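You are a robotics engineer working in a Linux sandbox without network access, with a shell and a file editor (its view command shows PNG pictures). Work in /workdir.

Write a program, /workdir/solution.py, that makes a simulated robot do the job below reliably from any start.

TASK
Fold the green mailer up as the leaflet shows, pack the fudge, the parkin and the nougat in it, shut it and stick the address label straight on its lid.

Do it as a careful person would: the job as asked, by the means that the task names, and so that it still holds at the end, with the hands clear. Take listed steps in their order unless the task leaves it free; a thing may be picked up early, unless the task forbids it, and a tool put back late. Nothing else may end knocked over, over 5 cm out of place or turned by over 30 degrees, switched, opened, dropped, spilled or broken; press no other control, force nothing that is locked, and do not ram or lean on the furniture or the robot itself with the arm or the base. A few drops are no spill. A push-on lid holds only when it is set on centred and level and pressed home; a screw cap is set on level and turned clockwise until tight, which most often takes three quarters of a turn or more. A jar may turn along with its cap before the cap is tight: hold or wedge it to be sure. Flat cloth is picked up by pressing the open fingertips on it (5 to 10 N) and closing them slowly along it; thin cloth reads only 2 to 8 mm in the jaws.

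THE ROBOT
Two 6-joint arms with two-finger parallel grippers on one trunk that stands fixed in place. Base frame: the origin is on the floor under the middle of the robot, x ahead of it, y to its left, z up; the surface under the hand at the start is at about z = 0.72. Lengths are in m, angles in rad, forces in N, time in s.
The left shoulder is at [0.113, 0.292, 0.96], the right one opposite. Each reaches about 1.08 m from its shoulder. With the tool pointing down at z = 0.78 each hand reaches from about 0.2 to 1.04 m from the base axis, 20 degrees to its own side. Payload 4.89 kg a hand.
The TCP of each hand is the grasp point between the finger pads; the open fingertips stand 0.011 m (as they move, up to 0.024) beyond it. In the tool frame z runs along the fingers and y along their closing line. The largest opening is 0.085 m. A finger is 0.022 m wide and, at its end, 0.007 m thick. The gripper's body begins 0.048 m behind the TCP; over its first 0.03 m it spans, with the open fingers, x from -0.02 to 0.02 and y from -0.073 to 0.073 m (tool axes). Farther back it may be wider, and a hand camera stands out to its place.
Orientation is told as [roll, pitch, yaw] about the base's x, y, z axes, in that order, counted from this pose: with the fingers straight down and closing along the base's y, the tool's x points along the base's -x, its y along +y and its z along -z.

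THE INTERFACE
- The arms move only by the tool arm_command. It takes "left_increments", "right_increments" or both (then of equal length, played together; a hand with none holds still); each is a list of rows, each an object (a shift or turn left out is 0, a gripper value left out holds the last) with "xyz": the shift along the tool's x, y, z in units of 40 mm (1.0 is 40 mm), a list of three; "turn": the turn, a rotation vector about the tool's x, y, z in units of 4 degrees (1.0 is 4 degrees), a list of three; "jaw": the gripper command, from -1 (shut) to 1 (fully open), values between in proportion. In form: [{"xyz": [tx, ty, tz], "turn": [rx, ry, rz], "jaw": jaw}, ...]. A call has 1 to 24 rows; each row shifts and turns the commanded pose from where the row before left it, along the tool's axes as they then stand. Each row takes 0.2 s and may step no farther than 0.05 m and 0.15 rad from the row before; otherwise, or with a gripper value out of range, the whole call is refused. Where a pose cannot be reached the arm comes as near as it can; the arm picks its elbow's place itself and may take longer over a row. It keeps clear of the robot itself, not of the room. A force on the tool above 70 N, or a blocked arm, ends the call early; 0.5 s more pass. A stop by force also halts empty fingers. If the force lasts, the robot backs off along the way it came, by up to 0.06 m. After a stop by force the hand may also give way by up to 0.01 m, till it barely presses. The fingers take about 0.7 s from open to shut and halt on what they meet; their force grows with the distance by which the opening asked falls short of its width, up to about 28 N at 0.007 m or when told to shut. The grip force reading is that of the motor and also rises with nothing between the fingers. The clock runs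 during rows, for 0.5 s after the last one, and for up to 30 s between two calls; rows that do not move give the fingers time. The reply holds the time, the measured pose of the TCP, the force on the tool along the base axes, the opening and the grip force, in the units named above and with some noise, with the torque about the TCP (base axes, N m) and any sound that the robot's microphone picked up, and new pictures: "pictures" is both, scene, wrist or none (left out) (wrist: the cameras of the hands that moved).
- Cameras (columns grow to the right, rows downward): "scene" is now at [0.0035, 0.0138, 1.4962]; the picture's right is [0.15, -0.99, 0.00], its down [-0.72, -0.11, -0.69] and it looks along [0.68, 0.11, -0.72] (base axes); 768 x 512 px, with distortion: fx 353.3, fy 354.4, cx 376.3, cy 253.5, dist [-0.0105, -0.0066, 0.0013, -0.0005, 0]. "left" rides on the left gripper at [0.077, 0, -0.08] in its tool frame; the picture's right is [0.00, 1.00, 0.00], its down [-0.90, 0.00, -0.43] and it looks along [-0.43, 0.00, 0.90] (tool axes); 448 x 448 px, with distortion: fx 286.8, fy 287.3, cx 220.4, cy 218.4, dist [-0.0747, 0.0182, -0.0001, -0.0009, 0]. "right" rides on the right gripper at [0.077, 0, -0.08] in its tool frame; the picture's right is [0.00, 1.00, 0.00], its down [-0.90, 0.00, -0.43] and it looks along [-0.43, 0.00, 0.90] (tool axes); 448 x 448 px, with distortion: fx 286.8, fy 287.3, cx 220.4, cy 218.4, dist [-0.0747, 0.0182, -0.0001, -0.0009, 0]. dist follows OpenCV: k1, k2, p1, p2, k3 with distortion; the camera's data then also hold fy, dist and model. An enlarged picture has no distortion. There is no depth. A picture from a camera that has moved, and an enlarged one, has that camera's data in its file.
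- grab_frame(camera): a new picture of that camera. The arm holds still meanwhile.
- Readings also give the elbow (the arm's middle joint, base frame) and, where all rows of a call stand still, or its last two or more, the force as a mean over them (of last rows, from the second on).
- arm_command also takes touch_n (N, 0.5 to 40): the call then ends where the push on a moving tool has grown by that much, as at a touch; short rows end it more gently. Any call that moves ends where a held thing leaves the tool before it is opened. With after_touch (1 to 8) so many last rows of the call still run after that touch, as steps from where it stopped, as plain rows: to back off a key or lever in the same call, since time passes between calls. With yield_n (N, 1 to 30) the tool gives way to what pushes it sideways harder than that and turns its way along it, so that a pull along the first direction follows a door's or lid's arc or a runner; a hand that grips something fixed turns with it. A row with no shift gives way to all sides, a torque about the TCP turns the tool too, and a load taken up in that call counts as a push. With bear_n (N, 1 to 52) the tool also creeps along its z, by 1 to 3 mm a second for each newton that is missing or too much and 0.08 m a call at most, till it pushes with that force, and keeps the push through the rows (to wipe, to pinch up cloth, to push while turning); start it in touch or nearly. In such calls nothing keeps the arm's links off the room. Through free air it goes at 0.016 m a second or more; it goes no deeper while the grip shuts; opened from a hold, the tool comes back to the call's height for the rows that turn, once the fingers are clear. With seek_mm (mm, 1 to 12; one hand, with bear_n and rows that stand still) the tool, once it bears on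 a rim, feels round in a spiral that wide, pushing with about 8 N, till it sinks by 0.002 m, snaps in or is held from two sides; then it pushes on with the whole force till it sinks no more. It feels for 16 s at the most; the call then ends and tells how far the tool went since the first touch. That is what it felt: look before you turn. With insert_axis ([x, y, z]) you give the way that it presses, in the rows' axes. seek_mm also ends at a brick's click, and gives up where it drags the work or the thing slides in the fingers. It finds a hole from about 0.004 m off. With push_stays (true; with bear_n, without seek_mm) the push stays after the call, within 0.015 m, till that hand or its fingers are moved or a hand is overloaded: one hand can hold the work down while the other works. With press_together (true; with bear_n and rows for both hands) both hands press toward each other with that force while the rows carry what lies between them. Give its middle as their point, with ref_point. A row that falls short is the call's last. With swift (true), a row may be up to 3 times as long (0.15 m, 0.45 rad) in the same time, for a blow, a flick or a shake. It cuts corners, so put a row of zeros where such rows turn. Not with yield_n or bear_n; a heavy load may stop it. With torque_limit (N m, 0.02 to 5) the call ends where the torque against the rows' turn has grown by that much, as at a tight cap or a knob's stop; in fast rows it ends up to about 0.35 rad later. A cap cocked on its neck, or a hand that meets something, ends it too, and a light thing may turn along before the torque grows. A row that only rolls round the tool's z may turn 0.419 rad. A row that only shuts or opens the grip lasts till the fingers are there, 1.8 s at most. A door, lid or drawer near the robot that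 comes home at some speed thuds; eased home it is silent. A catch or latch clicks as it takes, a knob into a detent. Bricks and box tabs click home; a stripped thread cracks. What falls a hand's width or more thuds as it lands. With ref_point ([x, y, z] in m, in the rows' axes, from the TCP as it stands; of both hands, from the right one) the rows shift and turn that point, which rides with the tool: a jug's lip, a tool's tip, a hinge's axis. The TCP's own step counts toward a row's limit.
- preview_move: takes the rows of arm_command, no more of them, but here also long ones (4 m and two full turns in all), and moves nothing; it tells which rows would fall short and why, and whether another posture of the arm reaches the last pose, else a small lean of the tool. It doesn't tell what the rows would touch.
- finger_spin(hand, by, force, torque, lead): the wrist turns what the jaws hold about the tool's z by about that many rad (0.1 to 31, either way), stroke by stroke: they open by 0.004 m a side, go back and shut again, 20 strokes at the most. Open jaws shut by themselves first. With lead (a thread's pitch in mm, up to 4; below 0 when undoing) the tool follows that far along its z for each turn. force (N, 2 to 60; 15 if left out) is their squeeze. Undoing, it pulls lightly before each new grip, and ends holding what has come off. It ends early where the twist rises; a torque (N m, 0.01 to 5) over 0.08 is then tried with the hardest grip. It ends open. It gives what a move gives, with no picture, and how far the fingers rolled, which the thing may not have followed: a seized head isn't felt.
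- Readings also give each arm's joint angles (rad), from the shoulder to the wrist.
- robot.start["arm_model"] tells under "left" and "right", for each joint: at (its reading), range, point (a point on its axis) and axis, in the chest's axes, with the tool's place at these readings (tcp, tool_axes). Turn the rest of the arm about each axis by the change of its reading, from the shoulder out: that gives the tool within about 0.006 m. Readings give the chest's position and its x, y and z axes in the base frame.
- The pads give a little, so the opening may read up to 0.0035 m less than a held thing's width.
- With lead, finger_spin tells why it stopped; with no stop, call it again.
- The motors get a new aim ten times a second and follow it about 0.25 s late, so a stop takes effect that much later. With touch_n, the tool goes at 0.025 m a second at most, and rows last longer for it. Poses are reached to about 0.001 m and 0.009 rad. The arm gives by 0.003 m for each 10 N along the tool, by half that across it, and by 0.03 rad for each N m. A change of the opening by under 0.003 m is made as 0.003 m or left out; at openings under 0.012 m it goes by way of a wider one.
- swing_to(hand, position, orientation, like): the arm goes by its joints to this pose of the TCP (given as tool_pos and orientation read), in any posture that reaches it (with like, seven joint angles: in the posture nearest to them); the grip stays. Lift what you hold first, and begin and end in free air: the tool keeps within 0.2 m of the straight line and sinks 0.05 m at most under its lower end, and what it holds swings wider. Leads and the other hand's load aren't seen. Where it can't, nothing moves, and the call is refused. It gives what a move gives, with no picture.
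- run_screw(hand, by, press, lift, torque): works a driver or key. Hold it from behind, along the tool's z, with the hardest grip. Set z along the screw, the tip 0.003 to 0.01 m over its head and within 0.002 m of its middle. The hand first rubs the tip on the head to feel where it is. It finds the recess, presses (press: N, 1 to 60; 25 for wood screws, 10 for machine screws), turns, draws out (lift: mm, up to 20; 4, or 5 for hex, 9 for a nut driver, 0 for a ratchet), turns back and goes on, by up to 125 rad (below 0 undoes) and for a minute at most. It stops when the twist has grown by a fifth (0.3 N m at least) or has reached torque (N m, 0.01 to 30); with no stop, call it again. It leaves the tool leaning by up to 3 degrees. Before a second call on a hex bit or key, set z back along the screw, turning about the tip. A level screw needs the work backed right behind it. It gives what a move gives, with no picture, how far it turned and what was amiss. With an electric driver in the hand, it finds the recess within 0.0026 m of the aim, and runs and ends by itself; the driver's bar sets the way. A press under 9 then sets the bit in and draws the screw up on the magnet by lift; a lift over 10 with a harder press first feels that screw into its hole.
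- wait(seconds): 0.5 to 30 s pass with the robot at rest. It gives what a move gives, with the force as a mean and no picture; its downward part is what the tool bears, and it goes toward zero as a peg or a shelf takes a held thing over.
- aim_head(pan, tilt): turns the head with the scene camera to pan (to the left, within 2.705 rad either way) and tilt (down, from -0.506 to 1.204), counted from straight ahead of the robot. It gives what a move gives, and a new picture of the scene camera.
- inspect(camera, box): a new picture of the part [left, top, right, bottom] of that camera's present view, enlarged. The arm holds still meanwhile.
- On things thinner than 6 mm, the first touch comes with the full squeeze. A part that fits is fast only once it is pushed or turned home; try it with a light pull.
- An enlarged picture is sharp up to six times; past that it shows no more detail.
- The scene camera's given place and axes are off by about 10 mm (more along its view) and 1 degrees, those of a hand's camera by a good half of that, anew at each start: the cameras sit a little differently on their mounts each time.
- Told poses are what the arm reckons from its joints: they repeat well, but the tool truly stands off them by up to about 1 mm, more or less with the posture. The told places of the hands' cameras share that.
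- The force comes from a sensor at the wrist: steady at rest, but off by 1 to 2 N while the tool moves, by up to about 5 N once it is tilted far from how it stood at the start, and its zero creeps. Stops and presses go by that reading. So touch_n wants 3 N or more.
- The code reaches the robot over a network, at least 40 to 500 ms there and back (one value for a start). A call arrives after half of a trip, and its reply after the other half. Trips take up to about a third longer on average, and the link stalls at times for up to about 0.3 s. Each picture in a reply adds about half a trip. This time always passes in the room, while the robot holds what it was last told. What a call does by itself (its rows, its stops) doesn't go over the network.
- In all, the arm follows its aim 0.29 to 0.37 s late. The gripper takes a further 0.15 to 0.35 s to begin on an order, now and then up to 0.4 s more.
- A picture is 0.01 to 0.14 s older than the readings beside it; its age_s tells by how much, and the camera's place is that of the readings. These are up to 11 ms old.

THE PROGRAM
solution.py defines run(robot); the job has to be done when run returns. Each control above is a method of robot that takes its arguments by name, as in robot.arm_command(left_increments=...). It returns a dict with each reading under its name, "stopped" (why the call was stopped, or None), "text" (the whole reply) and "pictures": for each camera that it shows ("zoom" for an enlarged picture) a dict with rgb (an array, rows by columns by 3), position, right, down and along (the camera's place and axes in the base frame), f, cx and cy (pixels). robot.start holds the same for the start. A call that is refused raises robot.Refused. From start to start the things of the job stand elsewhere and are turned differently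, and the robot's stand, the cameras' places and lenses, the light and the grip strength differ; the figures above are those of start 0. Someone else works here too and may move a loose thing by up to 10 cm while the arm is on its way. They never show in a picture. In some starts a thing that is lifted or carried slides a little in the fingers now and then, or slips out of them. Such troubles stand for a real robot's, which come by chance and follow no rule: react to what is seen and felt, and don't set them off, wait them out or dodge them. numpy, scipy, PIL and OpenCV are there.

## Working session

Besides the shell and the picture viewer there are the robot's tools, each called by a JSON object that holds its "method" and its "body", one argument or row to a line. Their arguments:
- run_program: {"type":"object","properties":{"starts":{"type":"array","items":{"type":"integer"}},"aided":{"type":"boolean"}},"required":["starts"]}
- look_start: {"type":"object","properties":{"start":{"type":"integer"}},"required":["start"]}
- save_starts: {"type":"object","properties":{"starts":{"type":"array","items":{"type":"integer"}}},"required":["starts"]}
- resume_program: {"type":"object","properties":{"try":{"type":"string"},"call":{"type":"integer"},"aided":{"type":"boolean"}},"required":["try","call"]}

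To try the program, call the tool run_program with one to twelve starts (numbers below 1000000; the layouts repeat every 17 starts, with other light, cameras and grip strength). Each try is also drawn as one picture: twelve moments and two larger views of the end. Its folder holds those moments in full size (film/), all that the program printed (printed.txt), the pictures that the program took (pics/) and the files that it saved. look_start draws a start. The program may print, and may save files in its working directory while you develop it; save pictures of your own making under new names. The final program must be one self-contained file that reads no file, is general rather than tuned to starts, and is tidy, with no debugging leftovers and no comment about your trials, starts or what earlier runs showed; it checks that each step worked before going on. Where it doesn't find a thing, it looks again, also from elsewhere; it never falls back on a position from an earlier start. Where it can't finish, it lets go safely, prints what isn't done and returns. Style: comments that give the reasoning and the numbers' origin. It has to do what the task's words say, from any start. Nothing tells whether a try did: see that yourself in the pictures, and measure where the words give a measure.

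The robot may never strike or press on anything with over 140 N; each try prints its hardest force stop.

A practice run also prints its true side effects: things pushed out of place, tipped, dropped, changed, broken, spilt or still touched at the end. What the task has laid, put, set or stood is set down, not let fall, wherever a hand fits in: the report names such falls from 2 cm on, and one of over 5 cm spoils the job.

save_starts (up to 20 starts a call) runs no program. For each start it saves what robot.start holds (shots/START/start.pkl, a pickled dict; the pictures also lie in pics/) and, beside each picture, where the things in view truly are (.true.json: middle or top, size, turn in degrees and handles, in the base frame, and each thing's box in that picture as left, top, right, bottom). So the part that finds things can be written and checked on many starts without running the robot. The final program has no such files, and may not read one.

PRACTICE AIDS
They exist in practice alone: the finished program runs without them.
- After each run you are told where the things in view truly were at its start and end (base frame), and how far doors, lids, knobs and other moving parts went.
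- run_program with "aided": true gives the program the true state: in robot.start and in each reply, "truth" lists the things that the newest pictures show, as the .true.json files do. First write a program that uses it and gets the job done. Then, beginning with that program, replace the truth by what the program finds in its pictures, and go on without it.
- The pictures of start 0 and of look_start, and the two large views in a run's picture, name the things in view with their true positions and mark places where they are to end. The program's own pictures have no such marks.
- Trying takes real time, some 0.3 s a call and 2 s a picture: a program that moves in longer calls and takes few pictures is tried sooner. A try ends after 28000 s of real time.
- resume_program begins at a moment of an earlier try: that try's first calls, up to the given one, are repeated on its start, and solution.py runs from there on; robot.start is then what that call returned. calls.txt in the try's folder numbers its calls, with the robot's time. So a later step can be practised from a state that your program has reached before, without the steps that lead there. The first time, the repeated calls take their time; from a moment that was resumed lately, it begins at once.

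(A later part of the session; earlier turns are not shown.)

```bash
cd /workdir; cat src/motion.py src/model.py
```

```text
from dataclasses import dataclass, replace
from itertools import product

import cv2
import numpy as np
from scipy import ndimage, optimize
from scipy.spatial.transform import Rotation

# ---------------------------------------------------------------------------
# Small geometry.  Lengths are in mm and angles in degrees throughout; they are
# converted only where the robot is read or commanded.
# ---------------------------------------------------------------------------

HANDS = ('left', 'right')
OTHER = {'left': 'right', 'right': 'left'}
SIDE = {'left': -1, 'right': 1}     # sign of the mailer's x on that hand's side
UP = np.array([0., 0., 1.])
TOOL_DOWN = np.diag([-1., 1., -1.])  # tool axes at orientation [0, 0, 0]
OPEN = 85.                          # widest opening
FINGER = 7.                         # thickness of a fingertip


class Failed(Exception):
    """A step did not work and cannot be put right."""


def vec(*values):
    return np.array(values, float)


def sin(angle):
    return np.sin(np.radians(angle))


def cos(angle):
    return np.cos(np.radians(angle))


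def heading(v):
    return np.degrees(np.arctan2(v[1], v[0]))


def wrap(angle, period=360.):
    return (angle + period / 2) % period - period / 2


def unit(v):
    return v / np.linalg.norm(v)


def turn(rotation_vector):
    return Rotation.from_rotvec(np.radians(rotation_vector)).as_matrix()


def level(angle):
    """Level unit vector with this heading."""
    return vec(cos(angle), sin(angle), 0)


def tip_depth(opening):
    """How far the fingertips stand beyond the TCP: they swing on 57 mm links,
    from 24 mm when shut to 11 mm when open."""
    return 24.2 - 53 * (1 - np.sqrt(1 - (opening / 114.3 - 0.08) ** 2))


@dataclass
class Frame:
    """Where a thing stands: a point and a turn about the vertical."""
    origin: np.ndarray
    yaw: float

    def way(self, x, y, z=0.):
        return turn(self.yaw * UP) @ vec(x, y, z)

    def at(self, x, y, z=0.):
        return self.origin + self.way(x, y, z)

    def to_world(self, points):
        return self.origin + np.asarray(points) @ turn(self.yaw * UP).T

    def to_local(self, points):
        return (np.asarray(points) - self.origin) @ turn(self.yaw * UP)


@dataclass
class Pose:
    """A hand's pose.  The tool is first turned by yaw about the vertical, then
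    leant by the level rotation vector lean.  Yaw is not wrapped, so that moving
    between two poses never takes the way through the wrist's end stop."""
    tcp: np.ndarray
    yaw: float
    lean: np.ndarray
    opening: float

    @property
    def axes(self):
        return turn(self.lean) @ turn(self.yaw * UP) @ TOOL_DOWN

    @property
    def tip(self):
        return self.tcp + self.axes[:, 2] * tip_depth(self.opening)

    def shifted(self, by):
        return replace(self, tcp=self.tcp + by)

    def at_height(self, z):
        return self.shifted((z - self.tip[2]) * UP)

    def jaws(self, opening):
        return replace(self, opening=opening)

    def toward(self, other, part):
        return Pose(self.tcp + part * (other.tcp - self.tcp), self.yaw + part * (other.yaw - self.yaw),
                    self.lean + part * (other.lean - self.lean), other.opening)


def tip_pose(tip, yaw, opening=0., lean=0., toward=0., corner=None):
    """Pose with the fingertips' middle at tip and the wrist leaning toward a
    heading.  With corner, a direction, it is the tips' foremost edge in that
    direction that lies at tip (a finger is 22 mm wide)."""
    pose = Pose(tip, yaw, lean * level(toward + 90), opening)
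    axes = pose.axes
    offset = vec(0, 0, tip_depth(opening))
    if corner is not None:
        along = corner @ axes[:, :2]
        offset[:2] = np.sign(along) * (abs(along) > 0.1) * (11, opening / 2 + FINGER)
    return pose.shifted(-axes @ offset)


# ---------------------------------------------------------------------------
# The arms
# ---------------------------------------------------------------------------

def arm_points(hand, pose):
    """Shoulder, elbow, the three wrist joints and the TCP for this pose in the
    arm's usual posture, or None if it is out of reach.  The link lengths are the
    distances between the joints of the robot's arm model."""
    mirror = vec(1, SIDE[hand], 1)      # work it out for the right arm
    pan_axis = vec(60, -420, 960)
    tcp, x, z = pose.tcp * mirror, pose.axes[:, 0] * mirror, pose.axes[:, 2] * mirror
    wrist3 = tcp - 242 * z
    out = wrist3 - pan_axis
    if np.hypot(*out[:2]) < 200:
        return None
    pan = heading(out) - np.degrees(np.arcsin(134 / np.hypot(*out[:2])))
    ahead, across = level(pan), level(pan + 90)
    link = unit(np.cross(z, across))
    wrist2 = wrist3 - 100 * link
    wrist1 = wrist2 - 127 * across
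    reach = vec((wrist1 - pan_axis) @ ahead, wrist1[2] - pan_axis[2])
    span = np.linalg.norm(reach)
    # 425 + 392 mm is the straight arm; the last joint stops at 175 degrees.
    if not 150 < span < 805 or x @ link > cos(12):
        return None
    rise = heading(reach) + np.degrees(np.arccos((span ** 2 + 425 ** 2 - 392 ** 2) / (850 * span)))
    elbow = pan_axis + 425 * (cos(rise) * ahead + sin(rise) * UP) + 7 * across
    return np.array([pan_axis + 138 * across, elbow, wrist1, wrist2, wrist3, tcp]) * mirror


def arm_balls(hand, pose):
    """Balls (x, y, z, radius) that cover forearm, wrist, gripper and camera."""
    _, elbow, wrist1, wrist2, wrist3, tcp = arm_points(hand, pose)
    x, y, z = pose.axes.T
    half = pose.opening / 2
    links = [(elbow, wrist1, 60), (wrist1, wrist2, 62), (wrist2, wrist3, 62), (wrist3, tcp - 90 * z, 45),
             (tcp - 80 * z + 40 * x, tcp - 80 * z + 77 * x, 20)]
    for s in (-1, 1):
        links += [(pose.tip - 10 * z + s * (half + 3) * y, pose.tip - 40 * z + s * (half + 8) * y, 13),
                  (pose.tip - 50 * z + s * (half + 15) * y, tcp - 80 * z + s * 50 * y, 20)]
    return np.vstack([np.c_[np.linspace(a, b, 5), np.full(5, r)] for a, b, r in links])


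def arm_gap(left, right):
    """Room between the two arms at these poses; negative if one can't be reached."""
    if arm_points('left', left) is None or arm_points('right', right) is None:
        return -1e3
    a, b = arm_balls('left', left), arm_balls('right', right)
    return (np.linalg.norm(a[:, None, :3] - b[:, :3], axis=2) - a[:, None, 3] - b[:, 3]).min()


def wrist_yaw(hand, point, yaw, period=360.):
    """Of the yaws equal to this one, that nearest the middle of the wrist's range."""
    out = point[:2] * vec(1, SIDE[hand]) - (60, -420)
    middle = SIDE[hand] * (heading(out) - np.degrees(np.arcsin(134 / max(np.hypot(*out), 200))))
    return middle + wrap(yaw - middle, period)


class Arms:
    """Turns absolute poses into the robot's incremental rows."""

    def __init__(self, robot):
        self.robot = robot
        self.reading = dict(robot.start)
        self.aim = {hand: self.measured(hand) for hand in HANDS}    # the commanded poses
        self.pressing = set()

    def call(self, name, **arguments):
        reply = getattr(self.robot, name)(**arguments)
        self.reading.update(reply)
        return reply

    def measured(self, hand):
        tcp = 1000 * np.array(self.reading[hand + '_tool_pos'])
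        rotation = Rotation.from_euler('xyz', self.reading[hand + '_orientation']).as_matrix()
        back = rotation[:, 2]
        lean = np.degrees(np.arctan2(np.hypot(*back[:2]), back[2])) * level(heading(back) + 90)
        yaw = wrist_yaw(hand, tcp + 242 * back, heading(turn(-lean) @ rotation[:, 0]))
        return Pose(tcp, yaw, lean, float(np.clip(self.opening(hand), 0, OPEN)))

    def opening(self, hand):
        return 1000 * self.reading[hand + '_opening']

    def force(self, hand):
        return np.array(self.reading[hand + '_wrist_force'])

    def heard(self, sound):
        return sound in self.reading['text']

    def go(self, hand, *poses, **options):
        return self.move({hand: poses}, **options)

    def insist(self, hand, pose, **options):
        """Go on to the pose although card slides between the fingers, which the
        robot takes for a lost grip."""
        for _ in range(5):
            if not self.go(hand, pose, **options) or not self.heard('the held thing left'):
                return

    def move(self, paths, step=45., swing=8., **options):
        """Lead each hand through its poses, in step with the other, in rows of at
        most step mm and swing degrees.  Returns whether the move was stopped."""
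        rows = {hand: [self.aim[hand]] for hand in paths}
        for k in range(max(map(len, paths.values()))):
            legs = {hand: (rows[hand][-1], path[min(k, len(path) - 1)]) for hand, path in paths.items()}
            count = max(self._rows_needed(a, b, step, swing) for a, b in legs.values())
            for hand, (a, b) in legs.items():
                rows[hand] += [a.toward(b, (i + 1) / count) for i in range(count)]
        for first in range(0, max(map(len, rows.values())) - 1, 24):
            part = {hand: poses[first:first + 25] for hand, poses in rows.items()}
            if self._play(part, options):
                return True
        return False

    @staticmethod
    def _rows_needed(a, b, step, swing):
        marks = Rotation.from_matrix([a.toward(b, t).axes for t in np.linspace(0, 1, 9)])
        angle = 8 * np.degrees((marks[:-1].inv() * marks[1:]).magnitude().max())
        return max(1, int(np.ceil(max(np.linalg.norm(b.tcp - a.tcp) / step, angle / swing) - 1e-6)))

    def _play(self, part, options):
        """One arm_command.  The robot keeps a hand's commanded pose from call to
        call, except that a hand without rows settles where it stands and a stop
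        leaves the aim as far along the rows as the tool got."""
        increments = {}
        for hand, poses in part.items():
            increments[hand + '_increments'] = [
                {'xyz': ((b.tcp - a.tcp) @ a.axes / 40).tolist(),
                 'turn': (np.degrees(Rotation.from_matrix(a.axes.T @ b.axes).as_rotvec()) / 4).tolist(),
                 **({'jaw': 2 * b.opening / OPEN - 1} if b.opening != a.opening else {})}
                for a, b in zip(poses, poses[1:])]
        stopped = self.call('arm_command', **increments, **options)['stopped']
        self.pressing -= set(part)
        for hand in HANDS:
            now = self.measured(hand)
            if self.heard(hand + ' hand out of reach'):
                self.aim[hand], stopped = replace(now, opening=part[hand][-1].opening), True
            elif hand in part and self.heard('the held thing left'):
                self.aim[hand] = now
            elif hand in part:
                self.aim[hand] = self._nearest(part[hand], now.tcp) if stopped else part[hand][-1]
            elif hand not in self.pressing:
                self.aim[hand] = replace(now, opening=self.aim[hand].opening)
        return bool(stopped)

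    @staticmethod
    def _nearest(poses, point):
        options = []
        for a, b in zip(poses, poses[1:]):
            line = b.tcp - a.tcp
            options.append(a.toward(b, np.clip((point - a.tcp) @ line / (line @ line + 1e-9), 0, 1)))
        return min(options, key=lambda pose: np.linalg.norm(pose.tcp - point))

    def travel(self, targets, height):
        """Go to these poses by way of a safe height of the fingertips."""
        def raised(hand, pose):
            options = (pose.at_height(z) for z in np.arange(height, pose.tip[2], -10))
            return next((option for option in options if arm_points(hand, option) is not None), pose)
        self.move({hand: (raised(hand, self.aim[hand]), raised(hand, pose), pose) for hand, pose in targets.items()})

    def feel(self, hand, way, force=3., step=2.):
        """Move by way until something is touched; returns whether it was."""
        return self.go(hand, self.aim[hand].shifted(way), step=step, touch_n=force)

    def jaws(self, hand, opening):
        self.go(hand, self.aim[hand].jaws(opening))

    def press(self, hand, force):
        """Come down on the work and go on pressing while the other hand works.
        The push is built up straight down (the arm gives 1 mm for 2 N), since a
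        leaning tool that creeps along its fingers would shove the work aside."""
        if not self.feel(hand, -16 * UP):
            return False
        self.go(hand, self.aim[hand].shifted(-force / 2 * UP))
        along = -self.force(hand) @ self.aim[hand].axes[:, 2]
        self.go(hand, self.aim[hand], bear_n=float(np.clip(along, 1, 50)), push_stays=True)
        self.pressing.add(hand)
        return True

    def let_up(self, hand, by=20.):
        """End a press.  The commanded pose lies deep in the work by then; it is
        raised first, and taken from the readings again once the hand is free."""
        depth = max(0., (self.measured(hand).tcp - self.aim[hand].tcp)[2])
        self.go(hand, self.aim[hand].shifted((depth + by) * UP))
        self.aim[hand] = replace(self.measured(hand), opening=self.aim[hand].opening)


# ---------------------------------------------------------------------------
# The mailer.  Its frame lies on the table under the middle of the base, with x
# to its right and y toward the lid.  The sizes are those of the flat blank.
# ---------------------------------------------------------------------------

TABLE = 720.
CARD = 2.6                  # thickness; the creases hinge half way through it
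HALF_LENGTH, HALF_DEPTH = 103.2, 64.
WALL = 73.
LID, TUCK = 124.7, 66.3
SQUARE = -90.               # the mailer's yaw with its front toward the robot


def _panels():
    """name: (the panel it hangs on, its outline).  An outline begins at one end of
    the crease and ends at the other, and runs counter-clockwise."""
    def whole(half):
        return half + [(-x, y) for x, y in half[::-1]]

    panels = {
        'base': (None, whole([(103.2, -64), (103.2, 64)])),
        'front': ('base', whole([(-100, -64), (-100, -136.6), (-11, -136.6), (-8, -129)])),
        'back': ('base', whole([(100, 64), (100, 137)])),
        'lid': ('back', whole([(92, 137), (92, 261.7)])),
        'tuck': ('lid', whole([(87, 261.7), (87, 308), (81, 322), (67, 328)]))}
    on_the_right = {
        'outer': ('base', [(103.2, -64), (176.3, -64), (176.3, 64), (103.2, 64)]),
        'top': ('outer', [(176.3, -64), (183, -64), (183, 64), (176.3, 64)]),
        'inner': ('top', [(183, -58), (255.2, -58), (255.2, 58), (183, 58)]),
        'front ear': ('front', [(100, -135), (135, -133), (160, -119), (160, -66.5), (100, -66.5)]),
        'back ear': ('back', [(100, 66.5), (160, 66.5), (160, 119), (135, 133), (100, 135)]),
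        'wing': ('lid', [(92, 139), (135, 160), (156, 191), (156, 232), (92, 255)])}
    for name, (parent, outline) in on_the_right.items():
        for side in HANDS:
            points = [(SIDE[side] * x, y) for x, y in outline][::SIDE[side]]
            panels[f'{side} {name}'] = (f'{side} {parent}' if parent in on_the_right else parent, points)
    return {name: (parent, np.c_[outline, np.zeros(len(outline))]) for name, (parent, outline) in panels.items()}


PANELS = _panels()


def placed(name, folds, points):
    """Where points of a panel, given on the flat blank with z from the card's
    middle, lie in the mailer's frame when the creases are folded by these angles."""
    parent, outline = PANELS[name]
    if parent is None:
        return points + CARD / 2 * UP
    rotation = turn(folds.get(name, 0) * unit(outline[0] - outline[-1]))
    return placed(parent, folds, (points - outline[0]) @ rotation.T + outline[0])
```

```bash
cd /workdir; cat src/fold.py
```

```text
PRY = 56.                   # opening of the jaws that raise a flap


class Flap:
    """All that hangs on one crease of the base, taken as one stiff panel."""

    def __init__(self, box, facing, distance, length, mirror=1):
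        self.heading, self.mirror = box.yaw + facing, mirror
        self.out, self.along = level(self.heading), level(self.heading + 90 * mirror)
        self.crease = box.origin + distance * self.out + CARD / 2 * UP
        self.length = length
        self.pried = min(22., length / 6)    # how high its edge is lifted by friction

    def point(self, radius, angle, along):
        """A point on its outer face when it is raised by angle."""
        ray, normal = (cos(a) * self.out + sin(a) * UP for a in (angle, angle - 90))
        return self.crease + along * self.along + radius * ray + CARD / 2 * normal

    def pusher(self, point, yaw, lean=0., opening=0.):
        """Fingers side by side along the crease, leaning outward, with the middle
        of their tips' inner edge at point."""
        return tip_pose(point, yaw, opening, lean, self.heading, corner=-self.out)

    def prier(self, point, yaw, finger, skew, roll):
        """Open fingers with the outer corner of one (+1 or -1 along the crease) at
        point; skew turns finger +1 ahead of the other, and roll raises it."""
        return tip_pose(point, yaw + skew * self.mirror, PRY, roll, self.heading - 90 * self.mirror,
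                        corner=finger * self.along - self.out)

    def sweep(self, along, yaw, angles, lean, squeeze=2.):
        """Poses that push it through these angles.  While it is flatter than the
        fingers, its free edge rides on their side, held by friction and so by a
        squeeze along the card, until the push is steeper than the friction angle
        of 30 degrees.  Later the tips push on its face, and low down, where they
        bend no other crease."""
        poses = []
        for angle in angles:
            tilt = min(lean, angle / 3)
            depth = np.interp(angle, (10, 50), (self.pried - 2, 12))
            short = np.interp(self.length * sin(angle), (30, 70), (squeeze, 0.5))
            if angle < 90 - tilt:
                point = self.point(self.length - short, angle, along) - depth * (sin(tilt) * self.out + cos(tilt) * UP)
            else:
                radius = self.length - short - depth
                point = self.point(np.interp(angle, (100, 130), (radius, min(radius, 95))), angle, along)
            poses.append(self.pusher(point, yaw, tilt, PRY))
        return poses

    def bend(self, along, yaw, angles, lean):
        radius = min(self.length - 12.5, 95)
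        return [self.pusher(self.point(radius, angle, along), yaw, lean, PRY) for angle in angles]


def front_flap(box):
    return Flap(box, -90, HALF_DEPTH, 72.6)


def back_flap(box):
    return Flap(box, 90, HALF_DEPTH, 264.)


def side_flap(box, side):
    return Flap(box, 90 - 90 * side, HALF_LENGTH, 152., side)


def steps(first, last, step=6.):
    return np.linspace(first, last, int(np.ceil(abs(last - first) / step)) + 1)


PARK = {hand: tip_pose(vec(400, -520 * SIDE[hand], TABLE + 300), 0, 0) for hand in HANDS}


class Job:
    def __init__(self, robot):
        self.arms = Arms(robot)
        self.box = None
        self.folds = {}
        self.height = TABLE + 130       # fingertips clear everything from here up

    def park(self, *hands):
        self.arms.travel({hand: PARK[hand] for hand in hands or HANDS}, self.height)

    def pin(self, hand, pose, force):
        self.arms.travel({hand: pose.shifted(12 * UP)}, self.height)
        if not self.arms.press(hand, force):
            raise Failed('the mailer was not under the hand')

    def pry(self, hand, flap, along, yaw, squeeze):
        """Get a finger below the edge of a flap that lies flat; returns the flap's
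        angle then, or None.  No fingertip fits under the card, so one finger is
        pressed against the edge and lifts it 12 mm by friction while the other
        stays down on the table, ready to take over."""
        arms, half, lift = self.arms, PRY / 2 + FINGER, flap.pried
        corner = flap.point(flap.length + 9, 0, along + half)
        start = flap.prier(corner, yaw, 1, 6, 0)
        arms.travel({hand: start.shifted(6 * UP)}, self.height)
        if not arms.feel(hand, -12 * UP):
            return None
        floor = arms.measured(hand).tip[2]
        arms.go(hand, arms.aim[hand].shifted(3 * UP), arms.aim[hand].at_height(floor + 0.1))
        rep(arms, self.box, f'floor {floor - TABLE:.1f}', hand)
        free = arms.force(hand)
        for _ in range(3):      # a touch that builds up no force was a rub on the table
            beyond = (arms.aim[hand].tcp - start.tcp) @ flap.out + 20
            if beyond < 1 or not arms.feel(hand, -beyond * flap.out, 4, 1):
                return None
            edge = corner + arms.aim[hand].tcp - start.tcp
            rep(arms, self.box, 'edge', hand)
            arms.go(hand, arms.aim[hand].shifted(-squeeze * flap.out))
            rep(arms, self.box, 'preload', hand)
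            if (arms.force(hand) - free) @ flap.out > 3:
                break
        else:
            return None
        flap.crease = flap.crease + ((edge - corner) @ flap.out + 9) * flap.out

        def held(height):
            return edge + height * UP - (squeeze + height ** 2 / (2 * flap.length)) * flap.out
        roll = np.degrees(np.arcsin((lift - 1) / (2 * half)))
        low = held(lift) - 2 * half * cos(roll) * flap.along - (lift - 1) * UP
        arms.go(hand, *[flap.prier(held(t * lift), yaw, 1, 6, t * roll) for t in steps(0, 1, 2.5 / lift)[1:]])
        rep(arms, self.box, 'lifted', hand)
        arms.go(hand, flap.prier(held(lift), yaw, 1, 0, roll), flap.prier(low, yaw, -1, -6, roll), swing=3)
        rep(arms, self.box, 'handed', hand)
        return np.degrees(np.arcsin((lift + 8) / flap.length))

    def plan_front(self, box):
        """Of the ways to pin the base and raise the front wall, the one that
        leaves most room between the arms."""
        flap, plans = front_flap(box), []
        for hand, side, flip, spin, away in product(HANDS, (-1, 1), (0, 180), (0, 90, 180, 270), (45, 90, 135)):
            other, along = OTHER[hand], 28 * side
            spot = box.at(along, 28, CARD)
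            pin = tip_pose(spot, wrist_yaw(other, spot, box.yaw + spin), 0, 15, box.yaw + away)
            yaw = wrist_yaw(hand, box.origin, flap.heading + flip)
            gap = min(arm_gap(**{hand: pose, other: pin}) for pose in flap.sweep(along, yaw, (0, 70, 110, 140)))
            plans.append((gap, hand, along, yaw, pin))
        return max(plans, key=lambda plan: plan[0])

    def handle(self, hand, box, yaw, opening):
        """The grip on the raised front wall, below its thumb notch."""
        return tip_pose(box.at(0, -HALF_DEPTH, 32), yaw, 0).jaws(opening)

    def carry(self, goal):
        arms, box = self.arms, self.box
        change = wrap(goal.yaw - box.yaw)
        hand = 'left' if box.origin[1] + goal.origin[1] > 0 else 'right'
        yaw = wrist_yaw(hand, box.origin, box.yaw + change / 2, 180) - change / 2
        arms.travel({hand: self.handle(hand, box, yaw, 60)}, self.height)
        arms.jaws(hand, 0)
        rep(arms, box, 'grip', hand)
        way = [Frame(box.origin + t * (goal.origin - box.origin), box.yaw + t * change) for t in np.linspace(0, 1, 9)]
        arms.go(hand, *[self.handle(hand, at, yaw + at.yaw - box.yaw, 0) for at in way[1:]], step=20, swing=4)
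        arms.jaws(hand, 60)
        self.box = goal
        self.park(hand)

    def against(self, name, folds, spot, lean, toward, yaw=0.):
        """Shut fingers with their tips against the outer face of a panel, at this
        spot of the blank; they lean toward a heading in the mailer's frame."""
        point, normal = self.face(name, folds, *spot)
        pose = tip_pose(point, self.box.yaw - SQUARE + yaw, 0, lean, self.box.yaw + toward)
        return pose.shifted(abs(normal @ pose.axes[:, :2]) @ (11, FINGER) * normal)

    def fold_ear(self, hand, wall, angle=148):
        """Turn in the ear on this hand's side of the front or the back wall.  At the
        back the fingers lean far out at first, to pass under the lid's wing."""
        arms, side, end = self.arms, SIDE[hand], 1 if wall == 'back' else -1
        name = f'{hand} {wall} ear'

        def pose(a):
            lean, swung = (np.interp(a, (0, 45, 90, 150), knots) for knots in ((57, 55, 38, 20), (-20, 0, 20, 25)))
            if wall == 'front':
                lean, swung = 15, -40 + a / 2.5
            return self.against(name, {**self.folds, name: a}, (144 * side, 88 * end), lean, 90 - side * (90 - end * -swung))
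        start = pose(0).shifted(self.box.way(0, 14 * end))
        arms.travel({hand: start.shifted(self.box.way(60 * side, 0, 45))}, TABLE + 100)
        arms.go(hand, start)
        rep(arms, self.box, 'start', hand)
        for a0, a1 in ((0, 45), (45, 90), (90, 120), (120, angle)):
            arms.go(hand, *[pose(a) for a in steps(a0, a1, 10)])
            rep(arms, self.box, f'ear {a1}', hand)
        arms.call('wait', seconds=7)
        rep(arms, self.box, 'ear', hand)
        arms.go(hand, *[pose(a) for a in steps(angle, 70, 15)], pose(70).shifted(self.box.way(90 * side, 0, 70)))
        rep(arms, self.box, 'ear rest', hand)

    def face(self, name, folds, x, y):
        """Where a spot of the blank lies on a panel's outer face, and the face's normal."""
        point, beyond = self.box.to_world(placed(name, folds, np.array([(x, y, -CARD / 2), (x, y, -CARD / 2 - 1)])))
        return point, beyond - point

    def rolled(self, side, angle, radius):
        """A point on an inner wall that is rolled in by angle while the outer wall
        stands upright.  Of the two creases at the top the outer one gives first."""
        hand, top = HANDS[side > 0], min(90, 0.7 * angle)
        folds = {hand + ' outer': 90, hand + ' top': top, hand + ' inner': angle - top}
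        return self.face(hand + ' inner', folds, side * (183 + radius), -20)[0]

    def straddle(self, side, angle, gap=0.5):
        """Jaws across a side wall: one fingertip on the inner wall, which is rolled
        in by angle, the other outside the outer wall.  An open finger curls up when
        it is pushed end on, so the hand leans to take the push on its pad."""
        out = self.box.way(side, 0)
        lean = np.interp(angle, (90, 120, 150), (25, 18, 0))
        inner = self.rolled(side, angle, 63)
        opening = (HALF_LENGTH + CARD / 2 + gap - (inner - self.box.origin) @ out) / cos(lean)
        middle = inner + opening / 2 * (cos(lean) * out - sin(lean) * UP)
        return tip_pose(middle, self.box.yaw + 90, opening, lean, heading(out))

    def draw_walls_up(self, hand):
        """Hold the front and the back wall upright with one hand: its open fingers
        press on the tops of two ears and drag them toward each other."""
        arms, side = self.arms, SIDE[hand]

        def pose(z, opening):
            return tip_pose(self.box.at(102 * side, -1, z), self.box.yaw + 90 + 90 * side, opening)
        arms.travel({hand: pose(86, OPEN)}, self.height)
        if not arms.feel(hand, -16 * UP):
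            raise Failed('the ears were not under the hand')
        top = arms.measured(hand).tip[2] - TABLE
        rep(arms, self.box, 'ears touched', hand)
        arms.go(hand, *[pose(top - 3 + t * (68 - top), OPEN - 33 * t) for t in np.linspace(0, 1, 9)])
        arms.go(hand, arms.aim[hand], bear_n=14., push_stays=True)
        arms.pressing.add(hand)
        rep(arms, self.box, 'drawn', hand)

    def pin_base(self, hand):
        side = SIDE[hand]
        self.pin(hand, tip_pose(self.box.at(45 * side, -2, CARD), self.box.yaw + 90 + 90 * side, 0, 8, self.box.yaw + 90 - 90 * side), 25)

    def fold_side(self, hand, first):
        arms, box, side, other = self.arms, self.box, SIDE[hand], OTHER[hand]
        flap, yaw = side_flap(box, side), box.yaw + 90 + 90 * side
        angle = self.pry(hand, flap, -20, yaw, 3)
        box.origin = box.origin + (flap.crease - side_flap(box, side).crease)
        log('side at', box.origin)
        arms.go(hand, *flap.sweep(-20, yaw, [angle], 15), swing=3)
        arms.go(hand, *flap.sweep(-20, yaw, steps(angle, 55, 4), 15))
        if first:
            arms.go(hand, *flap.sweep(-20, yaw, steps(55, 27, 5), 15))
            rep(arms, box, 'side raised', hand)
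            arms.let_up(other)
            self.draw_walls_up(other)
        arms.go(hand, *flap.sweep(-20, yaw, steps(30 if first else 58, 88, 4), 15))
        rep(arms, box, f'side 88', hand)
        arms.go(hand, *[flap.pusher(self.rolled(side, a, 60), yaw, 15 - a / 4, PRY) for a in steps(0, 60, 8)])
        arms.go(hand, *[tip_pose(self.rolled(side, 60 + spin / 7.5, 62)
                                 + (11 * cos(spin) + (PRY / 2 + spin / 6.4 + FINGER) * sin(spin)) * flap.out,
                                 yaw - side * spin, PRY + spin / 3.2) for spin in steps(0, 90, 7.5)[1:]])
        arms.go(hand, self.straddle(side, 84, 5), step=5, swing=4)
        rep(arms, box, 'straddle', hand)
        if first:
            arms.insist(other, arms.aim[other].at_height(TABLE + 72))
            rep(arms, box, 'eased', other)
        roll = [self.straddle(side, a, np.interp(a, (100, 145), (3, 0.5))) for a in (100, 115, 130, 145, 160, 170)]
        for pose in roll:
            arms.insist(hand, pose, step=4, swing=3)
            rep(arms, box, f'roll {arms.aim[hand].opening:.0f} f={arms.reading[hand + "_finger_force"]}', hand)
        home = self.straddle(side, 180).jaws(0).shifted(2 * UP - 0.7 * flap.out)
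        arms.insist(hand, home, step=2)
        rep(arms, box, f'squeeze f={arms.reading[hand + "_finger_force"]}', hand)
        for d in (10, 13, 16):
            arms.insist(hand, home.shifted(-d * UP), step=2)
            rep(arms, box, f'down f={arms.reading[hand + "_finger_force"]}', hand)
        arms.insist(hand, home.shifted(-6 * UP))
        arms.insist(hand, roll[-1])
        rep(arms, box, 'open', hand)
        for pose in roll[-2::-2]:
            arms.insist(hand, pose, step=10)
        rep(arms, box, 'up', hand)
        arms.let_up(other)
```

```bash
cd /workdir; cat src/lid.py src/dev.py src/exp.py
```

```text
    # -- the lid ------------------------------------------------------------

    def pin_wall(self, hand):
        side = SIDE[hand]
        self.pin(hand, tip_pose(self.box.at(96 * side, -25, 77), self.box.yaw - SQUARE, 0, 22, self.box.yaw + 90 - 110 * side), 18)

    def wing_pose(self, hand, angle):
        side, name = SIDE[hand], hand + ' wing'
        lean, swung = (np.interp(angle, (0, 45, 90, 170), knots) for knots in ((55, 55, 45, 40), (-25, 5, 30, 60)))
        return self.against(name, {**self.folds, name: angle}, (136 * side, 178), lean, 90 - side * (90 + swung))

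    def fold_wing(self, hand, angle=172):
        arms, side = self.arms, SIDE[hand]
        start = self.wing_pose(hand, 0).shifted(self.box.way(0, 16))
        arms.travel({hand: start.shifted(self.box.way(80 * side, 0, 20))}, TABLE + 130)
        arms.go(hand, start)
        rep(arms, self.box, 'start', hand)
        for a0, a1 in ((0, 45), (45, 90), (90, 130), (130, angle)):
            arms.go(hand, *[self.wing_pose(hand, a) for a in steps(a0, a1, 10)])
            rep(arms, self.box, f'wing {a1}', hand)
        arms.call('wait', seconds=7)
        rep(arms, self.box, 'wing', hand)
        arms.go(hand, *[self.wing_pose(hand, a) for a in steps(angle, 75, 15)], self.wing_pose(hand, 75).shifted(self.box.way(90 * side, -30, 30)))
        rep(arms, self.box, 'wing rest', hand)

    def tuck_grip(self, hand, lid, tuck, opening):
        """The grip on the tuck from beyond its free edge."""
        folds = {**self.folds, 'lid': lid, 'tuck': tuck}
        point = self.box.to_world(placed('tuck', folds, vec(30 * SIDE[hand], 302, 0)))
        return tip_pose(point, self.box.yaw + 180, 0, folds['back'] + lid + tuck - 90, self.box.yaw - 90).jaws(opening)

    def crease_tuck(self, hand, angle=85):
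        arms = self.arms
        arms.travel({hand: self.tuck_grip(hand, 0, 0, OPEN)}, TABLE + 290)
        rep(arms, self.box, 'over tuck', hand)
        arms.jaws(hand, 0)
        rep(arms, self.box, 'gripped', hand)
        for a0, a1 in ((0, 30), (30, 60), (60, angle)):
            arms.go(hand, *[self.tuck_grip(hand, 0, a, 0) for a in steps(a0, a1, 5)])
            rep(arms, self.box, f'tuck {a1}', hand)
        arms.call('wait', seconds=5)
        arms.go(hand, *[self.tuck_grip(hand, 0, a, 0) for a in steps(angle, 50, 5)])
        arms.jaws(hand, 50)
        arms.go(hand, arms.aim[hand].shifted(-60 * arms.aim[hand].axes[:, 2]))
        rep(arms, self.box, 'tuck rest', hand)

    def astride(self, hand, lid, tuck, gap=0.):
        """Open fingers astride the tuck's crease, one tip on the lid, one on the tuck."""
        folds = {**self.folds, 'lid': lid, 'tuck': tuck}
        rear, rear_normal = self.face('lid', folds, 30 * SIDE[hand], 232)
        front, front_normal = self.face('tuck', folds, 30 * SIDE[hand], 301)
        span = rear + gap * rear_normal - front - gap * front_normal
        lean = np.degrees(np.arcsin(span[2] / np.linalg.norm(span)))
        return tip_pose(front + gap * front_normal + span / 2, self.box.yaw + 180, np.linalg.norm(span), lean, self.box.yaw - 90)

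    def shut(self, hand):
        arms = self.arms
        start = self.astride(hand, 5, 50, 6)
        arms.go(hand, start.shifted(-70 * start.axes[:, 2] + 30 * UP), start)
        rep(arms, self.box, 'astride', hand)
        way = ((5, 50), (12, 65), (20, 80), (30, 95), (40, 106), (50, 106), (58, 106), (64, 106), (70, 104))
        for lid, tuck in way:
            arms.insist(hand, self.astride(hand, lid, tuck), step=5, swing=3)
            rep(arms, self.box, f'shut {lid} {tuck}', hand)
        arms.insist(hand, self.astride(hand, 70, 104, 8))
        arms.go(hand, arms.aim[hand].shifted(60 * UP))
        rep(arms, self.box, 'let go', hand)
        arms.go(hand, tip_pose(self.box.at(30 * SIDE[hand], -30, 150), self.box.yaw + 180))
        for z in (110, 95, 85, 78, 74, 71):
            arms.go(hand, arms.aim[hand].at_height(TABLE + z), step=5)
            rep(arms, self.box, 'press', hand)
        arms.call('wait', seconds=8)
        rep(arms, self.box, 'pressed', hand)
        arms.go(hand, arms.aim[hand].at_height(TABLE + 150), step=10)
        rep(arms, self.box, 'shut', hand)

np.set_printoptions(suppress=True,linewidth=200)
def log(*a):
    with open('log.txt','a') as f: print(*a,file=f)
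_call=Arms.call
def _c(s,name,**k):
    s.n=getattr(s,'n',0)+1
    r=_call(s,name,**k)
    for l in r['text'].split('\n'):
        if name not in('inspect','grab_frame') and l and not l.startswith(('t:','left_','right_','chest','head','truth','left joints','right joints')) and ('changed by as much' not in l or not hasattr(s,'said') and not setattr(s,'said',1)): log(f'   [{s.n}]>',l[:250])
    s.known={**getattr(s,'known',{}),**{t['name'].replace('green mailer ','').replace('green ',''):t for t in r.get('truth',[])}}
    return r
Arms.call=_c
def truth(g): return {t['name'].replace('green mailer ','').replace('green ',''):t for t in g.reading.get('truth',[])}
def tbox(g):
    m=truth(g)['mailer']; return Frame(vec(m['centre'][0]*1000,m['centre'][1]*1000,720),m['yaw'])
def rep(g,b,tag,*hands):
    o=f'[{getattr(g,"n",0)} {g.reading["t"]:.0f}s] {tag}'; B=turn(b.yaw*UP)
    for h in hands:
        m=g.measured(h)
        o+=f' |{h[0]} tip={np.round(b.to_local(m.tip),1)} e={np.round((m.tcp-g.aim[h].tcp)@B,1)} F={np.round(g.force(h)@B,1)} o={g.opening(h):.1f}'
    T=truth(g)
    o+=' '+' '.join(f"{''.join(w[0] for w in n.split())}={t['now']:.0f}" for n,t in sorted(T.items()) if 'now' in t and abs(t['now'])>0.5)
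    if 'mailer' in T: o+=f" box={np.round(b.to_local(vec(*T['mailer']['centre'])*1000))},{T['mailer']['yaw']},{T['mailer']['tilt']}"
    log(' '.join(o.split()))
def zoom(g,p,r=250):
    c=g.cam if hasattr(g,'cam') else g.call('grab_frame',camera='scene')['pictures']['scene']
    g.cam=c; d=p/1000-c['position']; z=d@c['along']; u=c['cx']+c['f']*(d@c['right'])/z; v=c['cy']+c['f']*(d@c['down'])/z; w=c['f']*r/1000/z
    return g.call('inspect',camera='scene',box=[int(max(0,u-w)),int(max(0,v-w*2/3)),int(min(768,u+w)),int(min(512,v+w*2/3))])

import pickle,os
def snap(g,tag,*pics):
    """save pictures with the truth for offline vision work"""
    os.makedirs('snaps',exist_ok=True)
    pickle.dump({'pics':pics,'truth':dict(getattr(g,'known',{})),'reading':{k:v for k,v in g.reading.items() if k not in('pictures','truth')}},open(f'snaps/{getattr(g,"n",0):03d}_{tag}.pkl','wb'))
def look(g,b,tag,r=330):
    g.cam=g.call('grab_frame',camera='scene')['pictures']['scene']
    z=zoom(g,b.origin+60*UP,r)['pictures']['zoom']; snap(g,tag,g.cam,z); rep(g,b,tag)
def resume(robot,pressing=(),**folds):
    j=Job(robot); g=j.arms; j.folds=folds
    if 'mailer' not in truth(g): g.call('grab_frame',camera='scene')
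    j.box=tbox(g)
    for h in HANDS:
        if g.aim[h].opening<2: g.aim[h]=replace(g.aim[h],opening=0)
    for h,d in dict(pressing).items(): g.pressing.add(h); g.aim[h]=g.aim[h].shifted(-d*UP)
    return j,g,j.box
def run(robot):
    j,g,b=resume(robot,{'left':12})
    zoom(g,b.at(120,0,30),130)
    j.fold_side('right',True)
    j.park(); look(g,b,'side',300); j.pin_base('right')
    zoom(g,b.at(-120,0,30),130)
    j.fold_side('left',False)
    j.park(); look(g,b,'sides',300)
```

```bash
cd /workdir; cat tmp/clear.py; echo ------; cat tmp/fake.py; echo -----; ls runs/031_start0 runs/031_start0/pics runs/031_start0/snaps; python3 -c "
import json;d=json.load(open('shots/0/pics/000_scene.true.json'));print(json.dumps(d)[:5000])"
```

```text
import sys; sys.path.insert(0,'/workdir')
from solution import *
def seg(a,b,d=4):
    a,b=np.array(a,float),np.array(b,float); return np.linspace(a,b,int(np.linalg.norm(b-a)/d)+2)
def cloud(o):
    s=o/114.2-.086; c=np.sqrt(1-s*s); a=41.2-np.degrees(np.arcsin(s))
    K=vec(12.7+57.1*s,61.4+57.1*c); J=K+(17.9,-6.5); E=vec(30.6+31.5*cos(a)+4.1*sin(a),54.9+31.5*sin(a)-4.1*cos(a)); t=138+tip_depth(o)
    parts={}
    def add(n,line,w):
        P=np.vstack([seg(p,q,3) for p,q in zip(line,line[1:])])
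        parts.setdefault(n,[]).extend([(x,sg*y,z) for y,z in P for sg in(-1,1) for x in np.linspace(-w,w,5)])
    add('tip',[(o/2,t-10),(o/2,t),(o/2+7,t),(o/2+7.5,t-10)],11)
    add('pad',[(o/2,t-37),(o/2,t-13)],11); add('pad',[(o/2+7.5,t-13),(o/2+9,t-25),(o/2+16,K[1]+10)],11)
    add('link',[(o/2+16,K[1]+10),J+(5,2),E+(6,2),E+(4,-5),(36,50)],13.5)
    add('link',[K+(-5,3),(8,66)],19.5); add('link',[K+(5,3),(18,62)],19.5); add('palm',[(0,76),(25,76)],20)
    parts['body']=[(r*cos(a),r*sin(a),z) for z,r in [(60,30),(55,37.5),(40,37.5),(20,37.5),(0,38),(-20,42),(-40,42),(-70,50),(-104,62),(-140,55)] for a in range(0,360,15)]
    al,dn=vec(-.43,0,.9),vec(-.9,0,-.43)
    parts['cam']=[vec(77,y,58)+u*dn+w*al for y in np.linspace(-22,22,5) for u in np.linspace(-22,22,5) for w in(2,-12,-25)]
    parts['plug']=[(x,y,z) for x in(-40,-58) for y in(-18,0,18) for z in(55,35,15)]
    return {n:np.array(p,float)-(0,0,138) for n,p in parts.items()}
def pdist(name,folds,P):
    ol=PANELS[name][1]; F=placed(name,folds,np.array([[0,0,0],[1,0,0],[0,1,0],[0,0,1.]])); L=(P-F[0])@(F[1:]-F[0]).T
    q=L[:,:2]; A=ol[:,:2]; B=np.roll(A,-1,0); d=B-A
    t=np.clip(((q[:,None]-A)*d).sum(2)/(d*d).sum(1),0,1); e=np.linalg.norm(q[:,None]-A-t[...,None]*d,axis=2).min(1)
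    ins=(((A[:,1]>q[:,None,1])!=(B[:,1]>q[:,None,1]))&(q[:,None,0]<A[:,0]+d[:,0]*(q[:,None,1]-A[:,1])/(d[:,1]+1e-9))).sum(1)%2==1
    return np.hypot(np.where(ins,0,e),L[:,2])-CARD/2
def clear(box,pose,folds,lim=12,tag=''):
    out=[]
    for n,p in cloud(pose.opening).items():
        P=box.to_local(pose.tcp+p@pose.axes.T)
        if P[:,2].min()<lim: out.append(f'{n}~table {P[:,2].min():.0f}')
        for name in PANELS:
            d=pdist(name,folds,P).min()
            if d<lim: out.append(f'{n}~{name} {d:.0f}')
    print(tag,', '.join(out))
def both(l,r):
    from scipy.spatial import cKDTree
    A,B=[np.vstack([p.tcp+c@p.axes.T for c in cloud(p.opening).values()]) for p in (l,r)]
    return round(cKDTree(A).query(B)[0].min()),round(arm_gap(l,r))
------
from clear import *
import solution,pickle
class FakeArms:
    """records poses instead of moving"""
    def __init__(s): s.aim=dict(PARK); s.path=[]; s.reading={'left_finger_force':0,'right_finger_force':0}
    def go(s,h,*p,**k): s.path+=[(h,q) for q in p]; s.aim[h]=p[-1]
    def travel(s,t,z): [s.go(h,p) for h,p in t.items()]
    def call(s,*a,**k): pass
    def jaws(s,h,o): s.go(h,s.aim[h].jaws(o))
solution.rep=lambda *a,**k:None
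def job(x=478,y=0):
    j=Job.__new__(Job); j.arms=FakeArms(); j.box=Frame(vec(x,y,720),-90); j.folds={'front':83,'back':80}; j.height=850; return j
-----
runs/031_start0:
calls.txt
film
film.png
log.txt
pics
printed.txt
snaps
solution.py

runs/031_start0/pics:
150_scene.json
150_scene.png
151_zoom.json
151_zoom.png
193_scene.json
193_scene.png
194_zoom.json
194_zoom.png
199_zoom.json
199_zoom.png
233_scene.json
233_scene.png
234_zoom.json
234_zoom.png

runs/031_start0/snaps:
041_side.pkl
078_sides.pkl
{"time_s": 0.0, "things": [{"name": "green mailer", "centre": [0.65, 0.095, 0.721], "size": [0.206, 0.128, 0.003], "yaw": -128.0, "tilt": 0, "foot_top_z": [0.72, 0.723], "box": [340, 248, 424, 312]}, {"name": "fudge", "centre": [0.744, 0.534, 0.728], "size": [0.095, 0.052, 0.016], "yaw": 142.0, "tilt": 0, "foot_top_z": [0.72, 0.736], "box": [229, 227, 265, 253]}, {"name": "green mailer inside", "top": [0.653, 0.093, 0.723], "size": [0.162, 0.101], "yaw": -128.0}, {"name": "parkin", "centre": [0.876, 0.477, 0.728], "size": [0.088, 0.055, 0.016], "yaw": 165.0, "tilt": 0, "foot_top_z": [0.72, 0.736], "box": [264, 203, 292, 225]}, {"name": "nougat", "centre": [0.885, 0.56, 0.728], "size": [0.085, 0.048, 0.016], "yaw": 175.0, "tilt": 0, "foot_top_z": [0.72, 0.736], "box": [243, 200, 268, 221]}, {"name": "address label", "centre": [0.806, -0.307, 0.795], "size": [0.1, 0.092, 0.0], "yaw": -115.0, "tilt": 0, "foot_top_z": [0.794, 0.796], "box": [503, 220, 547, 251]}, {"name": "green mailer right outer wall", "centre": [0.564, -0.016, 0.721], "moves": "turns", "axis": [-0.79, 0.61, 0.0], "pivot": [0.587, 0.013, 0.721], "now": 0.0, "shut_open": [90.0, 0.0], "box": [392, 285, 445, 330]}, {"name": "green mailer right wall top", "centre": [0.54, -0.047, 0.721], "moves": "turns", "axis":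 [-0.79, 0.61, 0.0], "pivot": [0.542, -0.044, 0.721], "now": 0.0, "shut_open": [90.0, 0.0], "box": [414, 302, 445, 331]}, {"name": "green mailer right inner wall", "centre": [0.516, -0.078, 0.721], "handles": [[0.499, -0.101, 0.721]], "moves": "turns", "axis": [-0.79, 0.61, 0.0], "pivot": [0.538, -0.05, 0.721], "now": 0.0, "shut_open": [90.0, 0.0], "box": [416, 303, 467, 348]}, {"name": "green mailer right back ear", "centre": [0.65, -0.067, 0.721], "handles": [[0.632, -0.083, 0.721]], "moves": "turns", "axis": [-0.79, 0.61, 0.0], "pivot": [0.669, -0.046, 0.721], "now": 0.0, "shut_open": [90.0, 0.0], "box": [424, 272, 452, 296]}, {"name": "green mailer right front ear", "centre": [0.493, 0.054, 0.721], "handles": [[0.482, 0.033, 0.721]], "moves": "turns", "axis": [-0.79, 0.61, 0.0], "pivot": [0.509, 0.078, 0.721], "now": -0.0, "shut_open": [90.0, 0.0], "box": [372, 312, 406, 340]}, {"name": "green mailer back wall", "centre": [0.73, 0.034, 0.721], "moves": "turns", "axis": [-0.61, -0.79, 0.0], "pivot": [0.701, 0.056, 0.721], "now": -0.0, "shut_open": [90.0, 0.0], "box": [374, 237, 439, 285]}, {"name": "green mailer front wall", "centre": [0.571, 0.157, 0.721], "moves": "turns", "axis": [0.61, 0.79, 0.0], "pivot": [0.599, 0.134, 0.721], "now": 0.0, "shut_open": [90.0, 0.0], "box": [322, 271, 391, 328]}, {"name": "green mailer right lid wing", "centre": [0.735, -0.122, 0.721], "handles": [[0.728, -0.152, 0.721]], "moves": "turns", "axis": [-0.79, 0.61, 0.0], "pivot": [0.75, -0.099, 0.721], "now": 0.0, "shut_open": [90.0, 0.0], "box": [438, 249, 474, 273]}, {"name": "green mailer left front ear", "centre": [0.65, 0.258, 0.721], "handles": [[0.668, 0.274, 0.721]], "moves": "turns", "axis": [0.79, -0.61, 0.0], "pivot": [0.631, 0.236, 0.721], "now": -0.0, "shut_open": [90.0, 0.0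], "box": [314, 261, 341, 284]}, {"name": "green mailer lid", "centre": [0.808, -0.027, 0.721], "moves": "turns", "axis": [-0.61, -0.79, 0.0], "pivot": [0.758, 0.011, 0.721], "now": -0.0, "shut_open": [90.0, 0.0], "box": [392, 221, 462, 270]}]}
```

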